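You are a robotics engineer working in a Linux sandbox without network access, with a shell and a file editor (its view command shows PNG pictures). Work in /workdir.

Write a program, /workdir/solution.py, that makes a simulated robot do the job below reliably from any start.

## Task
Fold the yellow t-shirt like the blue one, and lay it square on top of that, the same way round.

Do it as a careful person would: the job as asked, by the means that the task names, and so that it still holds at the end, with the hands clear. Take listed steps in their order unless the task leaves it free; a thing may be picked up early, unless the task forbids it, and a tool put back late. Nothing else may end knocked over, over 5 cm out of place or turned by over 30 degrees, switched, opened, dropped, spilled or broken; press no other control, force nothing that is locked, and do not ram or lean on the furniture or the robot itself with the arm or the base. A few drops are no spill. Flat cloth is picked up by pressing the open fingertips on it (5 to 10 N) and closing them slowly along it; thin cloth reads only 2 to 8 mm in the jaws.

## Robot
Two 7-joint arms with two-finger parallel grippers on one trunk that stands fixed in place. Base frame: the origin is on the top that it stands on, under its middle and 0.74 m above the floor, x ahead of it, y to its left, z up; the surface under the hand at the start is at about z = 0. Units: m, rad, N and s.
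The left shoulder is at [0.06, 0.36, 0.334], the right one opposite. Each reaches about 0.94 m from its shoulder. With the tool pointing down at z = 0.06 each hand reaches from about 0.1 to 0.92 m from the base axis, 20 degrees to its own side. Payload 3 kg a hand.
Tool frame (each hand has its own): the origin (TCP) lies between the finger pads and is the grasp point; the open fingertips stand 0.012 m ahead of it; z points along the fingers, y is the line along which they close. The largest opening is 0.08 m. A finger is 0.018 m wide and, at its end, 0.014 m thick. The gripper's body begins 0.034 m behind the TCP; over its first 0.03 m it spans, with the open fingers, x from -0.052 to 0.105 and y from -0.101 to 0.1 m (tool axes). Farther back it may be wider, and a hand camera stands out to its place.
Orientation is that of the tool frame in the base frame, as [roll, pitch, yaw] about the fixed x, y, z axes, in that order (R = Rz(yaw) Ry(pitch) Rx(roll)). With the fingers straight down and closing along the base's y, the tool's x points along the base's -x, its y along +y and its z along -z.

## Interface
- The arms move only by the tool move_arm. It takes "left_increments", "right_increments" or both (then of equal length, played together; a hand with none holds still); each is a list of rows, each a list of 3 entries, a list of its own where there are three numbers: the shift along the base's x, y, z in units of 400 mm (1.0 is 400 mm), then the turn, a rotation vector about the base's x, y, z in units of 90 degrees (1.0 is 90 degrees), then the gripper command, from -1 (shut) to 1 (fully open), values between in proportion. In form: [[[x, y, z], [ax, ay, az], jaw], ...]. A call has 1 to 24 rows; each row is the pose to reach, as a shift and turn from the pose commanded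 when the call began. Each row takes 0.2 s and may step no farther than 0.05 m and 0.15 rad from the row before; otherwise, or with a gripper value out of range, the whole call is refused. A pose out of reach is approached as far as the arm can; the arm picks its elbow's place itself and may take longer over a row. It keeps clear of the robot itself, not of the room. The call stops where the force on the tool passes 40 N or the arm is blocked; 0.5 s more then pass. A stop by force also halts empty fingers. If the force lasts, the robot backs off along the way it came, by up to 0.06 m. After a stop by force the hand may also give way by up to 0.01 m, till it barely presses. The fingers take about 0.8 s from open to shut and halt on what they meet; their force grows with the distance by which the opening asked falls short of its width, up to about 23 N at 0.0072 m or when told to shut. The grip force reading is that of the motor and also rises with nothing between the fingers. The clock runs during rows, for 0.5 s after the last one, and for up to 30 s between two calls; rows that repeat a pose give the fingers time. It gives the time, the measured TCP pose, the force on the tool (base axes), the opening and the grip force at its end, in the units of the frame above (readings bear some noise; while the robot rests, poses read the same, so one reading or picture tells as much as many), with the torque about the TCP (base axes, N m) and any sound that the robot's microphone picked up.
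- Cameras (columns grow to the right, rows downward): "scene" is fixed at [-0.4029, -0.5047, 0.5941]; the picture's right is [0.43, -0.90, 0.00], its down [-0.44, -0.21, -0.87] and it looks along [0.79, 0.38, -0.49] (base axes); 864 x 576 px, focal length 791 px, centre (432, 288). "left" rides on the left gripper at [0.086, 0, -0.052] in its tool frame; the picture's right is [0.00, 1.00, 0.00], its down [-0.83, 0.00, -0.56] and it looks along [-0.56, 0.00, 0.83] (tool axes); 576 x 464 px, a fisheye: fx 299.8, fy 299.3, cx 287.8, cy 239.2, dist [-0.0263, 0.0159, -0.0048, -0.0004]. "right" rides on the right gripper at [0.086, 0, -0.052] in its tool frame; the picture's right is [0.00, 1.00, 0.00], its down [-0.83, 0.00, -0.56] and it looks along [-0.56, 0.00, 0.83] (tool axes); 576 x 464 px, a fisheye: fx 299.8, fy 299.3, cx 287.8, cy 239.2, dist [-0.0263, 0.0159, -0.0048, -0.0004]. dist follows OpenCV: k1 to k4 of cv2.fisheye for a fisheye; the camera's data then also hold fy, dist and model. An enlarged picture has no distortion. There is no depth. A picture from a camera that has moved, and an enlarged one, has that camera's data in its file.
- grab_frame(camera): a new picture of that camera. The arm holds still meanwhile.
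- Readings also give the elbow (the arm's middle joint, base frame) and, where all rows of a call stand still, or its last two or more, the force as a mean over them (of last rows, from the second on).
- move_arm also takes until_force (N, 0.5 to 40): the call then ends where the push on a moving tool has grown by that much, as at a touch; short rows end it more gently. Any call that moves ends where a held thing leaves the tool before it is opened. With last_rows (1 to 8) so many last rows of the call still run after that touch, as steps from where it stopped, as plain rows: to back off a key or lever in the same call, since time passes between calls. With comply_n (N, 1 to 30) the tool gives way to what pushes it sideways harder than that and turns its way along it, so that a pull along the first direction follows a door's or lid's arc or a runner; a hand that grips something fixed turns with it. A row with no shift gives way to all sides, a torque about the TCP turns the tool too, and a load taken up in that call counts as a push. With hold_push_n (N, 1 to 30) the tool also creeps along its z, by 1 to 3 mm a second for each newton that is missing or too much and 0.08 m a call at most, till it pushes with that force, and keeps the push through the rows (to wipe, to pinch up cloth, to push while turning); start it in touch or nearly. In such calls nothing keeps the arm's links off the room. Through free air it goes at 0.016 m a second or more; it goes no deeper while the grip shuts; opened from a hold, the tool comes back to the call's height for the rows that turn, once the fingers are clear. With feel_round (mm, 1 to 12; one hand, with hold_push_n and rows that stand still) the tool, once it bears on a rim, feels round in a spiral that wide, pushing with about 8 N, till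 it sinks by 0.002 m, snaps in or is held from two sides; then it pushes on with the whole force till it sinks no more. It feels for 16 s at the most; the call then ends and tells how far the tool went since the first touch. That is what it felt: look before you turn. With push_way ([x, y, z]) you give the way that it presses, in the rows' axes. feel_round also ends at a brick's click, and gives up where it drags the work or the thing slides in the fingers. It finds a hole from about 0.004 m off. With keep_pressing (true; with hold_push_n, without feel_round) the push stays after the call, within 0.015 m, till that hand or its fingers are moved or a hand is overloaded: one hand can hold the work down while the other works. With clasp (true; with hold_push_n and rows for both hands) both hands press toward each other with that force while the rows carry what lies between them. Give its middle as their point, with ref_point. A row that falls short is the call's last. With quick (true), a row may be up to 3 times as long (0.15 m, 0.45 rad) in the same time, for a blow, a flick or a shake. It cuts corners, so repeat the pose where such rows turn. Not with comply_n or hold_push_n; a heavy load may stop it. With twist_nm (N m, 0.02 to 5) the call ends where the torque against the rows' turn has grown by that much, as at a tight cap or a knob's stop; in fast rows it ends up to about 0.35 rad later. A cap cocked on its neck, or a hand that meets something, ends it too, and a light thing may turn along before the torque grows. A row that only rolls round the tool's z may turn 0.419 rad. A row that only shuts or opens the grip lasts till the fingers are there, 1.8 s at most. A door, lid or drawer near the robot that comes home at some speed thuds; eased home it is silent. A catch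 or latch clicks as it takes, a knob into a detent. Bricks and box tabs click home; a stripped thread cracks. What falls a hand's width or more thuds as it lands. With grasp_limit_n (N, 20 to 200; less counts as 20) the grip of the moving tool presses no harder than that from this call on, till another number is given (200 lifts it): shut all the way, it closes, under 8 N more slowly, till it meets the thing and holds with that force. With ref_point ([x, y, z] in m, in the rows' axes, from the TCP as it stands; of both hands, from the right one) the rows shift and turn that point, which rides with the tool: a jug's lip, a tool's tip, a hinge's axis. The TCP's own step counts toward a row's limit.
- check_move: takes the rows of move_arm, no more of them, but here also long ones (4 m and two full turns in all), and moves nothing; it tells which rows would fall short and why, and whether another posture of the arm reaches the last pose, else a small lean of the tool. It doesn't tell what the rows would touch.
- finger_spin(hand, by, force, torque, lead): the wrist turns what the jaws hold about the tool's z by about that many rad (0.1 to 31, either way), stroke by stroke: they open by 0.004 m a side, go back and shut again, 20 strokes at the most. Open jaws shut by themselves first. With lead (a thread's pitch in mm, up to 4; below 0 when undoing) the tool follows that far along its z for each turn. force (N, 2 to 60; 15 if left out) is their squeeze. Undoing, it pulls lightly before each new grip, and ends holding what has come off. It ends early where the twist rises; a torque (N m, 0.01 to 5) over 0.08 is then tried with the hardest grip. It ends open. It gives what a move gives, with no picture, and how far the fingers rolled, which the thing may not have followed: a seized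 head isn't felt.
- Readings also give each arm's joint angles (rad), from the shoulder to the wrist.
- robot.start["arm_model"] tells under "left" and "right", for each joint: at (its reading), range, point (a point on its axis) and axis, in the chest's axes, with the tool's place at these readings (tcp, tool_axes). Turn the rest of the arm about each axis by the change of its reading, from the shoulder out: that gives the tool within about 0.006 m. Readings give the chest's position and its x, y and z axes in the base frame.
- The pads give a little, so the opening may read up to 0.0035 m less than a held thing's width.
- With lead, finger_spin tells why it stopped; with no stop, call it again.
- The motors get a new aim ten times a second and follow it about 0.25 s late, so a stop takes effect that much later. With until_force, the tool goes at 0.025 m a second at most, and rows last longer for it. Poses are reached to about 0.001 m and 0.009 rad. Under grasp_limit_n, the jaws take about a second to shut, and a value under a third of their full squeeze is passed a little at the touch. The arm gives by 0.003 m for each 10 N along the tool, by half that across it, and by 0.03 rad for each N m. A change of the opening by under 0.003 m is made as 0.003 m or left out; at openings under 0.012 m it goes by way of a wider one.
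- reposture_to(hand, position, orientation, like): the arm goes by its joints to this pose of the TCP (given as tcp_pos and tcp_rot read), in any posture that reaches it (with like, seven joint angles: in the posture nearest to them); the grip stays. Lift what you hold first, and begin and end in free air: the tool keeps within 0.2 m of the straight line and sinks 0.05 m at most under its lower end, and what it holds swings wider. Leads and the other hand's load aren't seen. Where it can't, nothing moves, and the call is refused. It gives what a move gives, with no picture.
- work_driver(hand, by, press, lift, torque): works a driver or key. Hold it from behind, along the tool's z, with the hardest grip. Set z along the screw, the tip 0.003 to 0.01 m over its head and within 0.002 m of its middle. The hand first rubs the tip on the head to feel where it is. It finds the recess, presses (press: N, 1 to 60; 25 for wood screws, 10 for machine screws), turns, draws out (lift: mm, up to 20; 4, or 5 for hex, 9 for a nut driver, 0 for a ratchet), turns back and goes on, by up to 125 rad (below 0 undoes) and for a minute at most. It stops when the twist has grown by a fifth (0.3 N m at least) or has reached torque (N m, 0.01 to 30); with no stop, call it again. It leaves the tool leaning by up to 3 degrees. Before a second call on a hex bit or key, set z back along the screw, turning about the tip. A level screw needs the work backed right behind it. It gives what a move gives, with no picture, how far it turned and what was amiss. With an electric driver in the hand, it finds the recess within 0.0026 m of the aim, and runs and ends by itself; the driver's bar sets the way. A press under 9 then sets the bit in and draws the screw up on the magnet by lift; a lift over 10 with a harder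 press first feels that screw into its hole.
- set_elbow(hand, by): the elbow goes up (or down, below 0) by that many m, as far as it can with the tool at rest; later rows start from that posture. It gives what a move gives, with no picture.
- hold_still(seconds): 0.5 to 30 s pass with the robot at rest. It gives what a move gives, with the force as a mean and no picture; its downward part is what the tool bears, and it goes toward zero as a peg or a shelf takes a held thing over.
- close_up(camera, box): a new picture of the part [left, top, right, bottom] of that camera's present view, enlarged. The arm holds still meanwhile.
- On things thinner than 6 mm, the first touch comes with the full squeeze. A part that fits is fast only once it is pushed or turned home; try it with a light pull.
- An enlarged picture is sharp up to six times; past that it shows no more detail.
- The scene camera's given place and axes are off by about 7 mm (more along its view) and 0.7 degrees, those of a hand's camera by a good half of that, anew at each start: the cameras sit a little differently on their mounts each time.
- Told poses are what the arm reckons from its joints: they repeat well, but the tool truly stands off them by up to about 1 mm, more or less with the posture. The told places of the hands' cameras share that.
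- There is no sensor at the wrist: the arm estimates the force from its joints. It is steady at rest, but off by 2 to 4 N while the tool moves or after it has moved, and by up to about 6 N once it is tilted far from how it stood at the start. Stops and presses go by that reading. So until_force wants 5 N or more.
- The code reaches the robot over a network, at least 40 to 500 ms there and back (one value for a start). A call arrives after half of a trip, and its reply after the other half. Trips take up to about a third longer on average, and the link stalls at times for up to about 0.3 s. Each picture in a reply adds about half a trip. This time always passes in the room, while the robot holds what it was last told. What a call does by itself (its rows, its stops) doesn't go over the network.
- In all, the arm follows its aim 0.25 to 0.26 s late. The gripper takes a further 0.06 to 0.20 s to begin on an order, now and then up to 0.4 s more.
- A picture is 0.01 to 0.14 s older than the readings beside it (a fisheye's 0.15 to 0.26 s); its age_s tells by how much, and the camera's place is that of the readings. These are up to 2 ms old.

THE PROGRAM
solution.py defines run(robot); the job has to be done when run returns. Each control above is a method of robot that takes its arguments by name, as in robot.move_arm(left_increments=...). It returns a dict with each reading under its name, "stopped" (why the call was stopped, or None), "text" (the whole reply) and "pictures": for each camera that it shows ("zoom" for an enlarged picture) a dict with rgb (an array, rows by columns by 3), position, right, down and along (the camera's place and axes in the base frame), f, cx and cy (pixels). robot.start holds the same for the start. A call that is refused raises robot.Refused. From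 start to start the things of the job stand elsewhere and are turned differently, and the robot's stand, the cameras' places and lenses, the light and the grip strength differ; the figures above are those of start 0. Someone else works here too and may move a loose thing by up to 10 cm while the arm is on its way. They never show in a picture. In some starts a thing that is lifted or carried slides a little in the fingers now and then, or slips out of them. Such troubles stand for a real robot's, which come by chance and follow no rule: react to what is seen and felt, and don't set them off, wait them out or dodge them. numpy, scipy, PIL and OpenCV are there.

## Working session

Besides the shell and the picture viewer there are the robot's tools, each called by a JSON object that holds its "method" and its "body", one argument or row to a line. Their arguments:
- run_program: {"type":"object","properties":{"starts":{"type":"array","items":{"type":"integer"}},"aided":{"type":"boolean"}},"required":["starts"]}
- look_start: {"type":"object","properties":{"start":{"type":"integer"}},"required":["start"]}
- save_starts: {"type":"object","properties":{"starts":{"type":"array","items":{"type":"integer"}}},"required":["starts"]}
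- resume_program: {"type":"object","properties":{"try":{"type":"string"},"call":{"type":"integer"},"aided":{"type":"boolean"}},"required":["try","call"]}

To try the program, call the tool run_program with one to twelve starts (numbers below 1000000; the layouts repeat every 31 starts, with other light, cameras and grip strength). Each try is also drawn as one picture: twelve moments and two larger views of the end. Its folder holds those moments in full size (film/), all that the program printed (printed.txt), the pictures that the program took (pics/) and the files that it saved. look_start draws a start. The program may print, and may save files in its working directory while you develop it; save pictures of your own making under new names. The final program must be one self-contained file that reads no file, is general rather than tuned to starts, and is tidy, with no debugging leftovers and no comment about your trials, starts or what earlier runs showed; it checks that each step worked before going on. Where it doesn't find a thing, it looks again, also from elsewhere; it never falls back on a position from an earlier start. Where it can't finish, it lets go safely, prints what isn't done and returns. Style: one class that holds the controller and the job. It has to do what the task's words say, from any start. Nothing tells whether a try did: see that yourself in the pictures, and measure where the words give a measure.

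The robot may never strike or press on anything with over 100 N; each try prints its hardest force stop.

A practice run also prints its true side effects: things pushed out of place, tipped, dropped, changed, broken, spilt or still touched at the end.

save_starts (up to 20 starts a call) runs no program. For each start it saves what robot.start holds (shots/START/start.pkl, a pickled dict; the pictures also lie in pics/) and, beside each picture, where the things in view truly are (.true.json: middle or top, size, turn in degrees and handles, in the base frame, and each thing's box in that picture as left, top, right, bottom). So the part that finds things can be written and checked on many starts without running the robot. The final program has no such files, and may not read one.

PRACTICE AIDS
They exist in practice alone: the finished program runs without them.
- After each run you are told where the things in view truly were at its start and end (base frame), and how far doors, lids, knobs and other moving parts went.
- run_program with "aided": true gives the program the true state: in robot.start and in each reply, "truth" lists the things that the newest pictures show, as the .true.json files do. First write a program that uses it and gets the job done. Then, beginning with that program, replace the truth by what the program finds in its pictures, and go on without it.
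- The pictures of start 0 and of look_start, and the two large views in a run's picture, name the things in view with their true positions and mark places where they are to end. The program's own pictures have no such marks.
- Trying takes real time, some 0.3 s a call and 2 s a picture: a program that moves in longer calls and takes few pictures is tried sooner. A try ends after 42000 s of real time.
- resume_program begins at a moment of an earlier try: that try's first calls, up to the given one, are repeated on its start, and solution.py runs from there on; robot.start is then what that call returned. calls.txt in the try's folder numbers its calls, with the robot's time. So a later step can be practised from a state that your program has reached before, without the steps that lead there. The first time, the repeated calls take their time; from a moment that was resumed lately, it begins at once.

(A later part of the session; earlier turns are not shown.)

View /workdir/tmp/a.png

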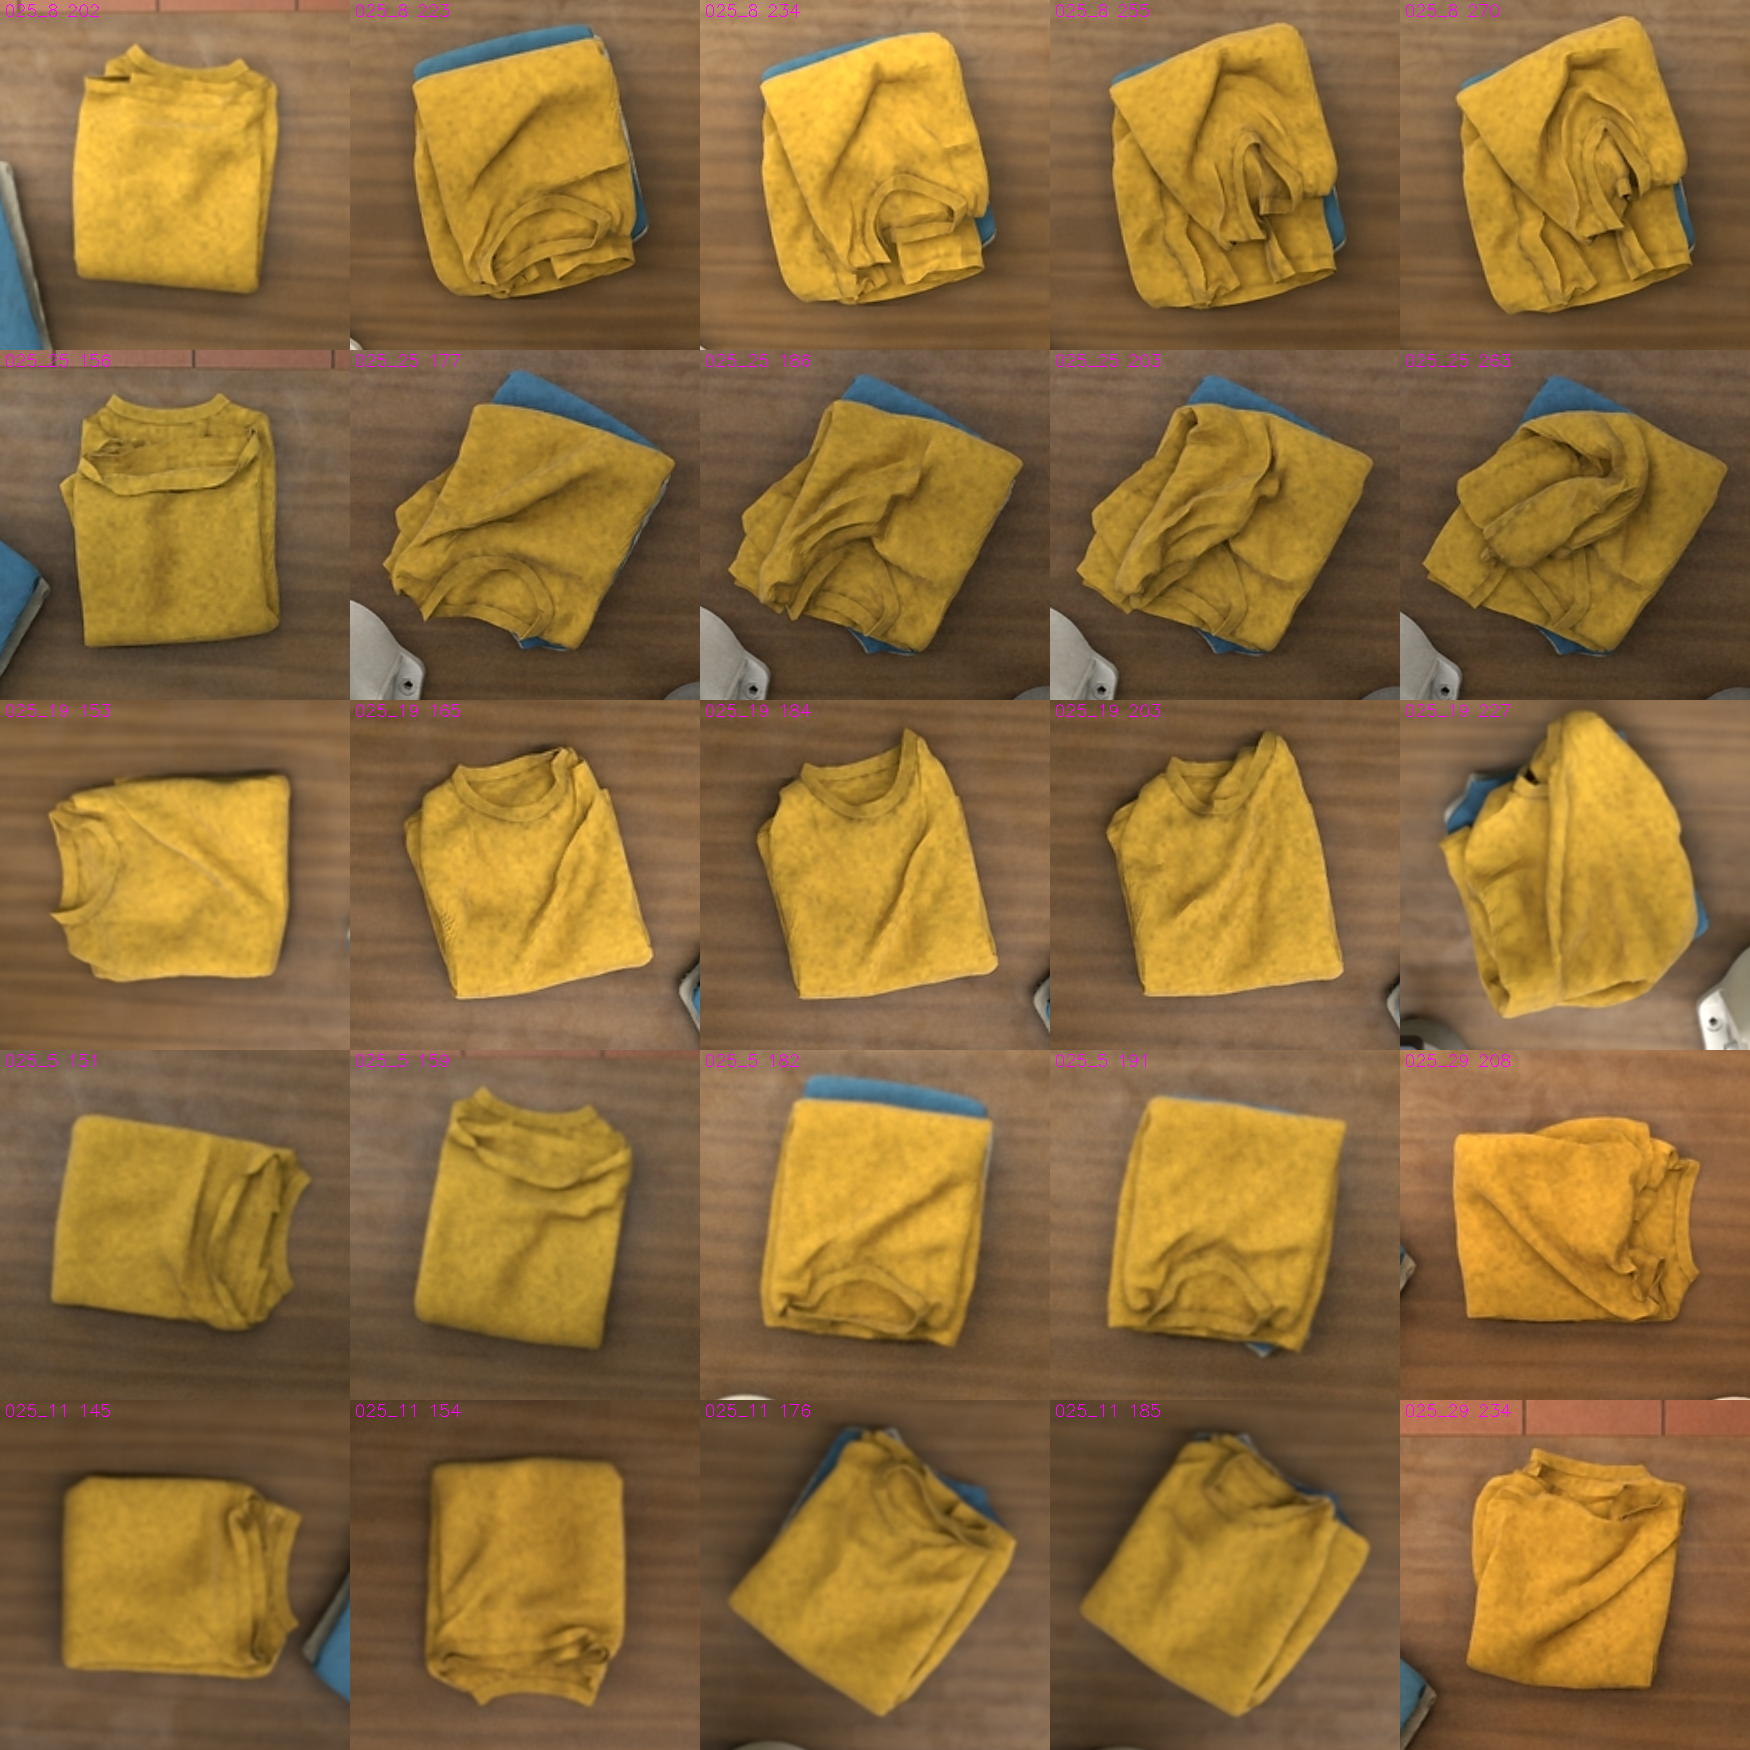

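```bash
cd /workdir; wc -l src/*.py; cat src/00_head.py src/10_arm.py
```

```text
  124 src/00_head.py
  197 src/10_arm.py
  110 src/20_sight.py
  131 src/25_shirt.py
  264 src/30_cloth.py
  417 src/40_job.py
 1243 total
"""Shake out a crumpled t-shirt, fold it like the blue one and lay it on that pile."""
from collections import namedtuple
from itertools import product

import cv2
import numpy as np
from scipy import ndimage
from scipy.optimize import least_squares
from scipy.spatial.transform import Rotation

HANDS = ("left", "right")
SIDE = {"left": 1.0, "right": -1.0}
OTHER = {"left": "right", "right": "left"}

# The right arm with all joints at zero, from its shoulder; the left one is its mirror image.
SHOULDER = np.array([0.06, -0.36, 0.334])
JOINT_POINTS = np.array([[0, 0, 0], [0, 0, 0], [0, 0, 0.316], [0.0825, 0, 0.316], [0, 0, 0.7], [0, 0, 0.7],
                         [-0.088, 0, 0.907]])
JOINT_LOW = np.array([-2.7, -1.6, -2.0, 0.75, -2.7, -0.4, -3.5])
JOINT_HIGH = np.array([2.7, 1.6, 2.0, 2.93, 2.7, 3.0, 1.95])
# Balls that cover an arm: the joint that carries each, its offset from that joint's point, its radius.
BALLS = np.array([
    [0, 0, 0, -0.27, 0.09], [0, 0, 0, -0.13, 0.065], [0, 0, 0.065, 0, 0.065], [0, 0, -0.065, 0, 0.065],
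    [1, 0, 0, 0.11, 0.075], [1, 0, 0, 0.21, 0.062], [2, 0.0825, 0.06, 0, 0.062], [2, 0.0825, -0.06, 0, 0.062],
    [3, -0.0825, 0, 0.09, 0.062], [4, 0, 0, -0.2, 0.068], [4, 0, 0, -0.1, 0.085], [4, 0, 0.075, -0.01, 0.052],
    [4, 0, -0.075, -0.01, 0.052], [5, 0, 0, 0, 0.055], [5, -0.088, 0, -0.015, 0.055], [6, 0, 0, -0.135, 0.06],
    [6, 0, 0.068, -0.067, 0.04], [6, 0, -0.068, -0.067, 0.04], [6, -0.012, 0, -0.06, 0.042],
    [6, 0.086, 0, -0.056, 0.033], [6, 0, 0, -0.012, 0.024]])
TRUNK_BALLS, WRIST_BALLS, HAND_BALLS = slice(0, 5), slice(11, None), slice(16, 20)
MAST = np.array([-0.04, 0.0])
TIP = 0.012
FINGERS_DOWN = np.diag([-1.0, 1.0, -1.0])

# How dearly a hand's yaw, tilt and roll may depart from those asked.
LOOSE, HOLDING, PINCHING, AIMING = (0.1, 0.4, 0.4), (1.5, 1.0, 1.0), (2.0, 2.0, 60.0), (2.0, 10.0, 10.0)

# The grid of all top views, and the heights of the floor and of the pile's top.
CELL = 0.002
MAP = np.stack(np.meshgrid(np.arange(0.0, 0.72, CELL), np.arange(-1.0, 1.0, CELL), indexing="ij"), 2)
FLOOR, PILE_TOP = -0.74, 0.04

# The flat shirt, as depth below the collar's tips and distance from the middle line.
LENGTH = 0.425
COLLAR = np.array([[0.014, 0.06], [0.0, 0.051], [0.012, 0.0], [0.0, -0.051], [0.014, -0.06]])
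SHOULDER_SEAM, ARMPIT = np.array([0.043, 0.135]), np.array([0.183, 0.15])
SLEEVE_EDGES = np.array([[0.015, 0.042], [0.072, 0.1]])
NECKLINE = ((0.062, 0.045), (0.079, 0.059))

# The folded shirt's width between the creases at its collar end and at its hem.
WIDTHS = (0.18, 0.176)
# How far its hem is laid short of its shoulders, with the collar down and with the collar up.
HEM_SHORT = (0.03, 0.022)

# A folded shirt, with the heading of its collar end; a flat one, with the axes of its depth and side as rows of frame.
Box = namedtuple("Box", "middle heading length width")
Lie = namedtuple("Lie", "collar frame shape corners error")
# Where cloth is laid: the middle of the hands that lay it and the heading in which it trails.
Spot = namedtuple("Spot", "middle heading")
# A pinch: where, the line along which the jaws close, their gap, the height under the cloth, whether the finger at
# the back of that line keeps its place, the roll that sets the other finger lower, and the least that it must catch.
Grip = namedtuple("Grip", "place out gap level anchored roll least", defaults=(0.0, True, 0.0, 0.0008))


def unit(v):
    v = np.asarray(v, float)
    return v / (np.linalg.norm(v) + 1e-12)


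def heading(v):
    return float(np.arctan2(v[1], v[0]))


def along(angle):
    return np.array([np.cos(angle), np.sin(angle)])


def left_of(v):
    return v[..., ::-1] * [-1, 1]


def axes_of(angle):
    """The matrix that turns level vectors by that angle."""
    return np.column_stack([along(angle), along(angle + np.pi / 2)])


def wrap(angle):
    return (angle + np.pi) % (2 * np.pi) - np.pi


def tool_axes(angles):
    """The tool's axes for yaw, tilt (about the closing line) and roll; all zero is fingers down, camera behind."""
    angles = np.asarray(angles, float)
    turns = Rotation.from_euler("ZYX", angles.reshape(-1, 3)).as_matrix()
    return (turns @ FINGERS_DOWN).reshape(angles.shape + (3,))


class Trouble(Exception):
    """A step did not go as meant; it is tried again from a fresh look."""


class Mess(Trouble):
    """The shirt is not in the shape that a step needs; it has to be shaken out anew."""


class NoWay(Trouble):
    """A planned move is not safe, and nothing has moved."""


class ShirtFolder:
    """The controller of both arms and the job. A pose is x, y, z, yaw, tilt, roll and the jaws' opening."""

    def __init__(self, robot):
        self.robot = robot
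        self.state = robot.start
        self.pose = {}
        self.opening = {h: 0.08 for h in HANDS}
        self.walls = np.array([-0.21, 0.62, -0.56, 0.56])
        self.room = np.ones(MAP.shape[:2])
        self.table = self.pile = self.shirt_at = self.collar = self.face_up = None
        self.chance = np.random.default_rng(0)
        self.read(robot.start)

    def trace(self, *words, **things):
        pass

    # ------------------------------------------------------------------ moving

    def read(self, reply):
        """Take over a reply's readings, with each yaw counted as the wrist has wound it."""
        self.state = reply
        for h in HANDS:
            place, joints = np.array(reply[h + "_tcp_pos"], float), reply[h + "_joint angles"]
            axes = Rotation.from_euler("xyz", reply[h + "_tcp_rot"]).as_matrix()
            angles = Rotation.from_matrix(axes @ FINGERS_DOWN).as_euler("ZYX")
            wound = heading(place[:2] - self.shoulder(h)) + SIDE[h] * joints[6]
            angles[0] = wound + wrap(angles[0] - wound)
            self.pose[h] = np.r_[place, angles, self.opening[h]]
        return reply

    @staticmethod
    def shoulder(hand):
        return SHOULDER[:2] * [1, -SIDE[hand]]

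    def send(self, rows, **options):
        """One call of move_arm through the poses rows[hand]."""
        for h, poses in rows.items():
            shifts = (poses[:, :3] - self.pose[h][:3]) / 0.4
            turns = Rotation.from_matrix(tool_axes(poses[:, 3:6]) @ tool_axes(self.pose[h][3:6]).T).as_rotvec()
            jaws = np.clip(poses[:, 6] / 0.04 - 1, -1, 1)
            options[h + "_increments"] = [[s.tolist(), (t / (np.pi / 2)).tolist(), float(j)]
                                          for s, t, j in zip(shifts, turns, jaws)]
            self.opening[h] = float(poses[-1, 6])
        return self.read(self.robot.move_arm(**options))

    def follow(self, route, step=0.045):
        """Move through the poses route[hand], both hands in step; step is the way per row, for each leg."""
        chains = {h: np.vstack([self.pose[h], poses]) for h, poses in route.items()}
        legs = np.abs(np.diff(np.stack(list(chains.values())), axis=1))
        counts = np.maximum(np.linalg.norm(legs[..., :3], axis=2) / step, legs[..., 3:6].sum(2) / 0.14).max(0)
        rows = {h: self.spread(chain, np.ceil(counts + 1e-6).astype(int)) for h, chain in chains.items()}
        total = len(next(iter(rows.values())))
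        for part in np.array_split(np.arange(total), -(-total // 24)):
            reply = self.send({h: poses[part] for h, poses in rows.items()})
            if reply["stopped"]:
                raise Trouble(reply["stopped"])
            if any(np.linalg.norm(self.pose[h][:3] - rows[h][part[-1], :3]) > 0.02 for h in rows):
                self.trace("short", [line for line in reply["text"].splitlines() if "reach" in line])
                raise Trouble("a hand fell short of its way")

    @staticmethod
    def spread(chain, counts):
        """The poses along a chain (second last axis) with counts[i] steps on leg i."""
        legs = np.repeat(np.arange(len(counts)), counts)
        share = np.concatenate([np.arange(1, n + 1) / n for n in counts])[:, None]
        return chain[..., legs, :] * (1 - share) + chain[..., legs + 1, :] * share

    # ---------------------------------------------------------------- planning

    @staticmethod
    def links(joints):
        """Each joint's point and axes for a batch of right-arm postures; the last point is the TCP."""
        x, y, z = (np.tile(axis, (len(joints), 1)) for axis in np.eye(3))
        point, points, frames = np.tile(SHOULDER, (len(joints), 1)), [], []
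        for i, (dx, _, dz) in enumerate(np.diff(JOINT_POINTS, axis=0, prepend=0)):
            point = point + dx * x + dz * z
            c, s = np.cos(joints[:, i:i + 1]), np.sin(joints[:, i:i + 1])
            if i % 2:
                x, z = c * x - s * z, s * x + c * z
            else:
                x, y = c * x + s * y, c * y - s * x
            points.append(point)
            frames.append(np.stack([x, y, z], 2))
        return np.stack(points, 1), np.stack(frames, 1)

    def foresee(self, hand, poses):
        """The joints, the balls and the tool's lag as the arm follows each of a batch of ways by least motion."""
        flip = -SIDE[hand]
        places, axes = poses[..., :3] * [1, flip, 1], tool_axes(poses[..., 3:6] * [flip, 1, flip])
        joints = np.tile(self.state[hand + "_joint angles"], (len(poses), 1))
        points, frames = self.links(joints)
        carrier, way = BALLS[:, 0].astype(int), []
        for i in range(poses.shape[1]):
            hinges = frames[:, np.arange(7), :, [2, 1, 2, 1, 2, 1, 2]].swapaxes(0, 1)
            slope = np.concatenate([np.cross(hinges, points[:, 6:] - points), hinges], 2)
            turn = axes[:, i] @ frames[:, 6].swapaxes(1, 2)
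            twist = (turn - turn.swapaxes(1, 2))[:, [2, 0, 1], [1, 2, 0]] / 2
            miss = np.concatenate([places[:, i] - points[:, 6], twist], 1)[..., None]
            joints = joints + (slope @ np.linalg.solve(slope.swapaxes(1, 2) @ slope + 2e-4 * np.eye(6), miss))[..., 0]
            points, frames = self.links(joints)
            balls = points[:, carrier] + (frames[:, carrier] * BALLS[:, None, 1:4]).sum(3)
            way.append((joints, balls * [1, flip, 1], np.linalg.norm(places[:, i] - points[:, 6], axis=1)))
        return [np.stack(part, 1) for part in zip(*way)]

    def faults(self, ways):
        """How far, in metres, each step of a batch of ways comes within the margins of each kind of danger."""
        def gaps(a, b, radii_a, radii_b):
            squares = (a * a).sum(3)[..., None] + (b * b).sum(3)[..., None, :] - 2 * a @ b.swapaxes(2, 3)
            return (np.sqrt(np.abs(squares)) - radii_b).min(3) - radii_a

        radii, found, bodies = BALLS[:, 4], [], []
        for h in HANDS:
            if h not in ways:
                bodies.append(self.foresee(h, self.pose[h][None, None])[1])
                continue
            joints, balls, lag = self.foresee(h, ways[h])
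            x, y, z = np.moveaxis(balls, 3, 0)
            ground = np.maximum(0, PILE_TOP - self.room_at(balls[..., :2]))
            ground += 0.025 * (self.room_at(ways[h][..., None, :2]) == 0)
            room = np.minimum.reduce([x - self.walls[0], self.walls[1] - x, y - self.walls[2], self.walls[3] - y])
            found += [0.15 * np.maximum(JOINT_LOW - joints, joints - JOINT_HIGH), lag[..., None] - 0.006,
                      2 * (radii + 0.006 - room)[..., 4:], radii + 0.055 - np.hypot(x - MAST[0], y - MAST[1]),
                      radii + 0.075 - np.linalg.norm(balls - [0, 0, 0.06], axis=3),
                      np.maximum(radii + 0.008 - z, radii + ground - z)[..., HAND_BALLS],
                      0.025 - gaps(balls[:, :, WRIST_BALLS], balls[:, :, TRUNK_BALLS], radii[WRIST_BALLS],
                                   radii[TRUNK_BALLS])]
            bodies.append(balls)
        found.append(1.5 * (0.025 - gaps(*bodies, radii, radii)))
        return np.stack([np.linalg.norm(np.maximum(f, 0), axis=2) for f in found], 2)

    def leanings(self, route, weights):
        """First guesses at the hands' turns: none, wrists drawn back into easy reach, and wrists leaning apart too."""
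        guesses = np.zeros((3,) + weights.shape)
        for i, (h, poses) in enumerate(route.items()):
            arm = poses[:, :2] - self.shoulder(h)
            radius = np.linalg.norm(arm, axis=1, keepdims=True)
            span = np.hypot(radius - 0.088, poses[:, 2:3] - 0.127)
            gap = poses[:, :2] - route.get(OTHER[h], poses)[:, :2]
            reaching = arm / radius * (np.clip(span, 0.27, 0.68) - span) / 0.2
            parting = 2 * gap * (np.linalg.norm(gap, axis=1, keepdims=True) < 0.22)
            for guess, lean in zip(guesses[1:], (reaching, reaching + parting)):
                ahead = along(poses[:, 3]).T
                guess[i, :, 1] = 1.2 * (lean * ahead).sum(1)
                guess[i, :, 2] = -(lean * left_of(ahead)).sum(1) * (weights[i, :, 2] < 20)
        return guesses

    def ease(self, route, stiffness, rounds):
        """Turn the hands of a route as little as keeps the arms clear; gives route, cost and worst fault."""
        hands = list(route)
        chains = np.stack([np.vstack([self.pose[h], route[h]]) for h in hands])
        legs = np.abs(np.diff(chains, axis=1))
        lengths = np.linalg.norm(legs[..., :3], axis=2)
        counts = np.ceil(np.maximum(lengths / 0.05, legs[..., 3:6].sum(2) / 0.25).max(0) + 1e-6).astype(int)
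        weights = np.array([stiffness[h] for h in hands], float)
        steady = 0.08 / (lengths[:, 1:, None] + 0.02)
        present = self.faults({h: self.pose[h][None, None] for h in hands})

        def errors(turns):
            tried = np.repeat(chains[None], len(turns), 0)
            tried[:, :, 1:, 3:6] += turns
            faults = self.faults({h: self.spread(tried[:, i], counts) for i, h in enumerate(hands)})
            faults = np.maximum(faults - present * 0.7 ** np.arange(faults.shape[1])[:, None], 0)
            parts = (turns * weights, np.diff(turns, axis=2) * steady, 80 * faults)
            return np.concatenate([p.reshape(len(turns), -1) for p in parts], 1), faults.max((1, 2)), tried

        def best_of(options):
            found = errors(options)
            best = np.argmin((found[0] ** 2).sum(1))
            return options[best], *(part[best] for part in found)

        turns, error, worst, tried = best_of(self.leanings(route, weights))
        nudges = 0.02 * np.eye(turns.size).reshape((-1,) + turns.shape)
        stuck = False
        for _ in range(rounds):
            if worst < 0.001 and not turns.any() or stuck and worst < 0.008:
                break
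            if stuck:
                knots = self.chance.normal(0, 0.35, (120, len(hands), 4, 3)) * self.chance.random((120, len(hands), 1, 1))
                moves = ndimage.zoom(knots, (1, 1, turns.shape[1] / 4, 1), order=1) * (weights < 20)
            else:
                slope = (errors(turns + nudges)[0] - error) / 0.02
                moves = np.array([np.linalg.solve(slope @ slope.T + damping * np.eye(turns.size), -slope @ error)
                                  for damping in (0.01, 0.3, 2, 10, 60, 400)])
            before = error @ error
            moves = np.clip(moves, -0.5, 0.5).reshape((-1,) + turns.shape)
            turns, error, worst, tried = best_of(np.concatenate([turns[None], turns + moves]))
            stuck = error @ error > 0.98 * before or error @ error > 0.9 * before and worst > 0.02 and not stuck
        return {h: tried[i, 1:] for i, h in enumerate(hands)}, error @ error + 0.004 * counts.sum() + (worst / 0.006) ** 2, worst

    def plan(self, route, stiffness, detour=False):
        """The cost and the best form of a route; with a detour to its start, the hands may be turned by half turns."""
        route = {h: np.array(poses, float) for h, poses in route.items()}
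        choices = []
        for h, poses in route.items():
            arm = np.arctan2(*(poses[:, :2] - self.shoulder(h)).T[::-1])
            middle = np.mean(arm - poses[:, 3]) - 0.78 * SIDE[h]
            choices.append(sorted(np.pi * np.arange(-6, 7), key=lambda turn: abs(turn - middle))[:2] if detour else [0.0])
        variants = [{h: poses * [1, 1, 1, 1, np.cos(turn), np.cos(turn), 1] + turn * np.eye(7)[3]
                     for (h, poses), turn in zip(route.items(), choice)} for choice in product(*choices)]
        if detour:
            variants = [{h: np.vstack([self.between(h, self.pose[h], poses[0]), poses]) for h, poses in variant.items()}
                        for variant in variants]
        if len(variants) > 2:
            variants.sort(key=lambda variant: self.ease(variant, stiffness, 3)[1])
        eased = []
        for variant in variants:
            eased.append(self.ease(variant, stiffness, 18))
            best, cost, worst = min(eased, key=lambda found: found[1])
            if len(eased) > 1 and worst < 0.009:
                break
        self.trace("plan", cost=cost, worst=worst)
        return (cost if worst < 0.02 else np.inf), best
```

```bash
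cd /workdir; cat src/20_sight.py src/25_shirt.py
```

```text
    # ------------------------------------------------------------------ seeing

    def photo(self, hand):
        return self.robot.grab_frame(camera=hand)["pictures"][hand]

    @staticmethod
    def sample(picture, points):
        """The picture's colours at a sheet of points in the base frame; black where it does not show them."""
        x, y, z = ((points - picture["position"]) @ np.array(picture[axis]) for axis in ("right", "down", "along"))
        radius = np.hypot(x, y) + 1e-9
        angle = np.minimum(np.arctan2(radius, z), 1.5)
        if picture.get("model") == "fisheye":
            bent = angle * np.polyval(np.r_[picture["dist"][::-1], 1], angle ** 2) + 9 * (angle > 1.0)
        else:
            bent = np.tan(angle)
        u = picture["cx"] - 0.5 + picture["f"] * bent * x / radius
        v = picture["cy"] - 0.5 + picture.get("fy", picture["f"]) * bent * y / radius
        return cv2.remap(picture["rgb"], u.astype(np.float32), v.astype(np.float32), cv2.INTER_LINEAR)

    def top_view(self, picture, height):
        """The picture as a map of the level plane at that height."""
        return self.sample(picture, np.dstack([MAP, np.full(MAP.shape[:2], height)]))

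    @staticmethod
    def tints(image):
        """Redness, yellowness and brightness, as logarithms so that shade does not change the first two."""
        red, green, blue = np.moveaxis(np.log(cv2.GaussianBlur(image.astype(np.float32), (0, 0), 0.7) + 4), 2, 0)
        return red - green, green - blue, green

    @staticmethod
    def largest(mask):
        """The largest patch of a mask, without its holes."""
        labels, count = ndimage.label(ndimage.binary_opening(mask, iterations=1))
        if not count:
            return labels > 0
        return ndimage.binary_fill_holes(labels == 1 + np.argmax(np.bincount(labels.ravel())[1:]))

    def yellow(self, image):
        redness, yellowness, _ = self.tints(image)
        core = self.largest((yellowness > 0.72) & (redness < 0.5))
        if core.sum() < 100:
            return core & False
        return self.largest((yellowness > np.median(yellowness[core]) - 0.33) & (redness < 0.55)
                            & ndimage.binary_dilation(core, iterations=10))

    def blue(self, image):
        redness, yellowness, _ = self.tints(image)
        return self.largest((redness < -0.15) & (yellowness < -0.02) & (redness + yellowness < -0.35))

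    def map_table(self, pictures):
        """Find the table's edges, the walls beyond them and the room left between the things on it."""
        view = np.where(MAP[..., 1:] > 0, *(self.top_view(pictures[h], 0.0) for h in HANDS))
        redness, _, brightness = self.tints(view)
        x, y = MAP[:, 0, 0], MAP[0, :, 1]
        shirt = ndimage.binary_dilation(self.yellow(view), iterations=5)
        for h in HANDS:
            half = SIDE[h] * y > 0
            redness[:, half] -= np.median(redness[np.ix_((x > 0.15) & (x < 0.45), half & (np.abs(y) < 0.45))])
        wood = (np.abs(ndimage.uniform_filter(redness, 5)) < 0.085) & (brightness > 2.5)
        top = wood | shirt | ndimage.binary_dilation(self.blue(view), iterations=12)

        def edge(places, share, start):
            beyond = places[(places > start) & (share < 0.4)]
            return beyond.min() if beyond.size else places.max()

        far = edge(x, top[:, np.abs(y) < 0.45].mean(1), 0.3)
        across = top[(x > 0.15) & (x < far - 0.02)].mean(0)
        left, right = edge(y, across, 0.4), -edge(-y, across, 0.4)
        self.table = np.array([far, right, left])
        front = 1.0 if self.floor_shows(pictures, far) else far
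        self.walls = np.array([min(far - 0.725, -0.2), front, right - 0.02, left + 0.02])
        inside = (x < far - 0.01)[:, None] & (y > right + 0.01) & (y < left - 0.01)
        things = ndimage.binary_opening(inside & ~wood & ~shirt, iterations=4)
        self.room = ndimage.distance_transform_edt(~things & (self.beyond(self.pile, MAP) > 0)) * CELL

    def room_at(self, points):
        """How far points on the table are from the nearest thing."""
        cells = np.moveaxis((np.atleast_2d(points) - MAP[0, 0]) / CELL, -1, 0)
        return ndimage.map_coordinates(self.room, cells, order=0, mode="nearest")

    def floor_shows(self, pictures, far):
        """Whether both cameras see the same floor beyond the table's far edge, so that no wall stands there."""
        eye = np.mean([pictures[h]["position"] for h in HANDS], 0)
        start = eye[0] + (far + 0.015 - eye[0]) * (eye[2] - FLOOR) / eye[2]
        floor = np.stack(np.meshgrid(start + np.arange(0, 0.26, 0.004), np.arange(-0.6, 0.6, 0.004), FLOOR,
                                     indexing="ij"), 3)[:, :, 0]
        grains = []
        for h in HANDS:
            brightness = self.tints(self.sample(pictures[h], floor))[2]
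            grains.append(np.clip(brightness - cv2.GaussianBlur(brightness, (0, 0), 4), -0.05, 0.05))
        match = cv2.matchTemplate(grains[0], grains[1][8:-8, 8:-8], cv2.TM_CCOEFF_NORMED).max()
        self.trace("floor", match=match)
        return match > 0.22

    def find_pile(self, picture):
        """The blue shirt, whose collar end is the one with seams; None unless all of it shows."""
        view = self.top_view(picture, PILE_TOP)
        mask = ndimage.binary_opening(self.blue(view), iterations=5)
        if mask.sum() * CELL ** 2 < 0.028:
            return None
        _, sides, angle = cv2.minAreaRect(MAP[mask].astype(np.float32))
        box = self.fit_box(mask, np.radians(angle + 90 * (sides[1] > sides[0])))
        brightness = self.tints(view)[2]
        lines = np.maximum(cv2.GaussianBlur(brightness, (0, 0), 3) - cv2.GaussianBlur(brightness, (0, 0), 1), 0)
        ahead, aside = np.moveaxis((MAP - box.middle) @ axes_of(box.heading), 2, 0)
        ends = [np.mean(lines[(np.abs(way * ahead - box.length / 2 + 0.05) < 0.025) & (np.abs(aside) < 0.045)] ** 2)
                for way in (1, -1)]
        self.trace("pile", ends=np.sqrt(ends))
        return box._replace(heading=wrap(box.heading + np.pi * (ends[1] > ends[0])))

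    # ----------------------------------------------------------- reading shapes

    @staticmethod
    def outline(mask):
        """The points round a patch, in order and about 4 mm apart."""
        contour = max(cv2.findContours(mask.astype(np.uint8), cv2.RETR_EXTERNAL, cv2.CHAIN_APPROX_NONE)[0], key=len)
        return MAP[contour[::2, 0, 1], contour[::2, 0, 0]]

    @staticmethod
    def tip_of(mask, way):
        """The point of a patch that lies farthest along a way, and the way in which the patch points there."""
        points = MAP[mask]
        tip = points[np.argmax(points @ way)]
        return tip, unit(tip - points[np.linalg.norm(points - tip, axis=1) < 0.05].mean(0))

    @staticmethod
    def end_of(points, way):
        """Where two lines just inside a patch's sides, the left one first, leave its end that lies along a way."""
        axes = axes_of(heading(way))
        depth, side = (points @ axes).T
        lines = np.percentile(side[np.abs(depth - np.percentile(depth, 99.5) + 0.055) < 0.015], [99, 1]) + [-0.023, 0.023]
        return np.array([axes @ [depth[np.abs(side - line) < 0.006].max(), line] for line in lines])

    @staticmethod
    def distances(points, corners):
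        """From each point to the nearest side of a polygon."""
        sides = np.roll(corners, -1, 0) - corners
        offsets = points[:, None] - corners
        share = np.clip((offsets * sides).sum(2) / ((sides * sides).sum(1) + 1e-12), 0, 1)
        return np.linalg.norm(offsets - share[..., None] * sides, axis=2).min(1)

    @staticmethod
    def far_sleeve(far_pit, swing, sleeve):
        """The outline, as depth and side, from the far armpit round the sleeve and along the collar."""
        shoulder, armpit = SHOULDER_SEAM + [0, far_pit - ARMPIT[1]], np.array([ARMPIT[0], far_pit])
        cuff = [root + sleeve * axes_of(swing) @ edge for root, edge in zip((armpit, shoulder), SLEEVE_EDGES)]
        return [armpit, *cuff, shoulder, *COLLAR]

    def fit_outline(self, mask, outline, guesses, leeway):
        """The outline(*shape), lying across in front of the robot with its neck either way, that best matches a patch.

        Each guess is a usual shape and how far it lies turned."""
        rim, leeway = self.outline(mask)[::2], np.array(leeway)
        outside = ndimage.distance_transform_edt(~mask) * CELL
        model = outline(*guesses[0][0])
        counts = np.ceil(np.linalg.norm(np.roll(model, -1, 0) - model, axis=1) / 0.03).astype(int)

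        def frame(angle, side):
            return axes_of(angle).T * [[1], [side]]

        def placed(values, side):
            corners = values[:2] + outline(*values[3:]) @ frame(values[2], side)
            return corners, self.spread(np.vstack([corners, corners[:1]]), counts)

        def misses(values, side, usual):
            corners, marks = placed(values, side)
            back = ndimage.map_coordinates(outside, ((marks - MAP[0, 0]) / CELL).T, order=1, mode="nearest")
            strain = (values[3:] - usual) / leeway
            return np.r_[self.distances(rim, corners), back, 0.005 * strain * (1 + strain ** 2)]

        fits = []
        for (usual, slant), side, turn, shift in product(guesses, (1, -1), (-0.25, 0.0, 0.25), (0.0, 0.02)):
            start = np.r_[0, 0, turn - side * (np.pi / 2 + slant), usual]
            start[:2] = rim.mean(0) - placed(start, side)[1].mean(0) + [shift, 0]
            fits.append((least_squares(misses, start, args=(side, usual), loss="soft_l1", f_scale=0.003, max_nfev=15,
                                       x_scale=np.r_[0.02, 0.02, 0.1, leeway]), side))
        fit, side = min(fits, key=lambda f: f[0].cost)
        self.trace("fits", costs=np.array([1e3 * min(f.cost for f, s in fits if s == k) for k in (1, -1)]))
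        return Lie(fit.x[:2], frame(fit.x[2], side), fit.x[3:], placed(fit.x, side)[0],
                   np.sqrt(np.sum(fit.fun ** 2) / len(rim)))

    def fit_slanting(self, mask):
        """The shirt lying doubled along the line from its far hem corner to its near cuff or shoulder."""
        def outline(hem_depth, hem_side, end_depth, end_side, swing, sleeve, flap_turn, flap):
            hem, end = np.array([hem_depth, hem_side]), np.array([end_depth, end_side])
            other_hem = hem + flap * along(2 * heading(end - hem) + np.pi / 2 + flap_turn)
            return np.array([hem, *self.far_sleeve(ARMPIT[1], swing, sleeve),
                             (0.036, max(0.75 * end_side, -SHOULDER_SEAM[1])), end, hem, other_hem, end])

        guesses = [((LENGTH - 0.01, ARMPIT[1], *end, 0.0, 1.0, 0.0, 0.28), slant)
                   for end, slant in (((0.1, -0.23), 0.87), ((0.03, -0.14), 0.65))]
        return self.fit_outline(mask, outline, guesses, (0.02, 0.025, 0.03, 0.035, 0.2, 0.12, 0.15, 0.02))

    def fit_flat(self, mask):
        """The shirt lying flat with its near side folded in."""
        def outline(near_top, near_hem, far_pit, far_hem, near_length, far_length, swing, sleeve):
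            shoulder = np.interp(near_top, (COLLAR[0, 1], SHOULDER_SEAM[1]), (COLLAR[0, 0], SHOULDER_SEAM[0]))
            return np.array([(near_length, -near_hem), (far_length, far_hem), *self.far_sleeve(far_pit, swing, sleeve),
                             (shoulder, -near_top)])

        return self.fit_outline(mask, outline, [((0.095, 0.095, ARMPIT[1], ARMPIT[1], LENGTH, LENGTH, 0.0, 0.9), 0.0)],
                                (0.03, 0.05, 0.015, 0.045, 0.03, 0.03, 0.25, 0.5))

    def neckline(self, picture, collar, frame, height, arc=(-1.25, 1.25)):
        """How clearly the deep front neckline shows at a collar whose depth and side run along frame's rows."""
        grid = np.stack(np.meshgrid(np.arange(-0.03, 0.13, 0.001), np.arange(-0.1, 0.1, 0.001), indexing="ij"), 2)
        image = self.sample(picture, np.dstack([collar + grid @ frame, np.full(grid.shape[:2], height)]))
        brightness = np.log(image.astype(np.float32).mean(2) + 4)
        dd, dn, nn = (ndimage.gaussian_filter(brightness, 2.0, order) for order in ((2, 0), (1, 1), (0, 2)))
        shifts = np.stack(np.meshgrid(np.arange(-20, 21), np.arange(-20, 21)), 2).reshape(-1, 1, 2)
        angles = np.linspace(*arc, 40)
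        scores = []
        for deep, wide in NECKLINE:
            line = np.column_stack([0.012 + (deep - 0.012) * np.cos(angles), wide * np.sin(angles)])
            d, n = (normal := np.array([wide * np.cos(angles), (deep - 0.012) * np.sin(angles)])) / np.hypot(*normal)
            cells = tuple(np.moveaxis(np.round((line - grid[0, 0]) / 0.001).astype(int) + shifts, 2, 0))
            scores.append(np.clip(d * d * dd[cells] + 2 * d * n * dn[cells] + n * n * nn[cells], -0.004, 0.004).mean(1))
        score = np.mean(scores, 0) / 0.004
        return score.max(), shifts[np.argmax(score), 0] * 0.001

    def fit_box(self, mask, collar):
        """The rectangle that best matches a folded shirt whose collar end has about that heading."""
        rim = self.outline(mask)
        angle = np.radians(cv2.minAreaRect(rim.astype(np.float32))[2])
        angle = collar + (angle - collar + np.pi / 4) % (np.pi / 2) - np.pi / 4
        spans = np.ptp(np.percentile(MAP[mask] @ axes_of(angle), [2, 98], axis=0), axis=0)
        fit = least_squares(lambda v: self.beyond(Box(v[:2], *v[2:]), rim), np.r_[MAP[mask].mean(0), angle, spans],
                            loss="soft_l1", f_scale=0.003, x_scale=[1, 1, 10, 1, 1])
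        return Box(fit.x[:2], *fit.x[2:])

    @staticmethod
    def beyond(box, points):
        """How far points lie outside a rectangle; below zero inside."""
        return (np.abs((points - box.middle) @ axes_of(box.heading)) - [box.length / 2, box.width / 2]).max(-1)

    @staticmethod
    def rim_of(box):
        """The corners and the sides' middles of a rectangle, in order."""
        shares = np.array([[1, 1], [0, 1], [-1, 1], [-1, 0], [-1, -1], [0, -1], [1, -1], [1, 0]]) / 2
        return box.middle + shares * [box.length, box.width] @ axes_of(box.heading).T
```

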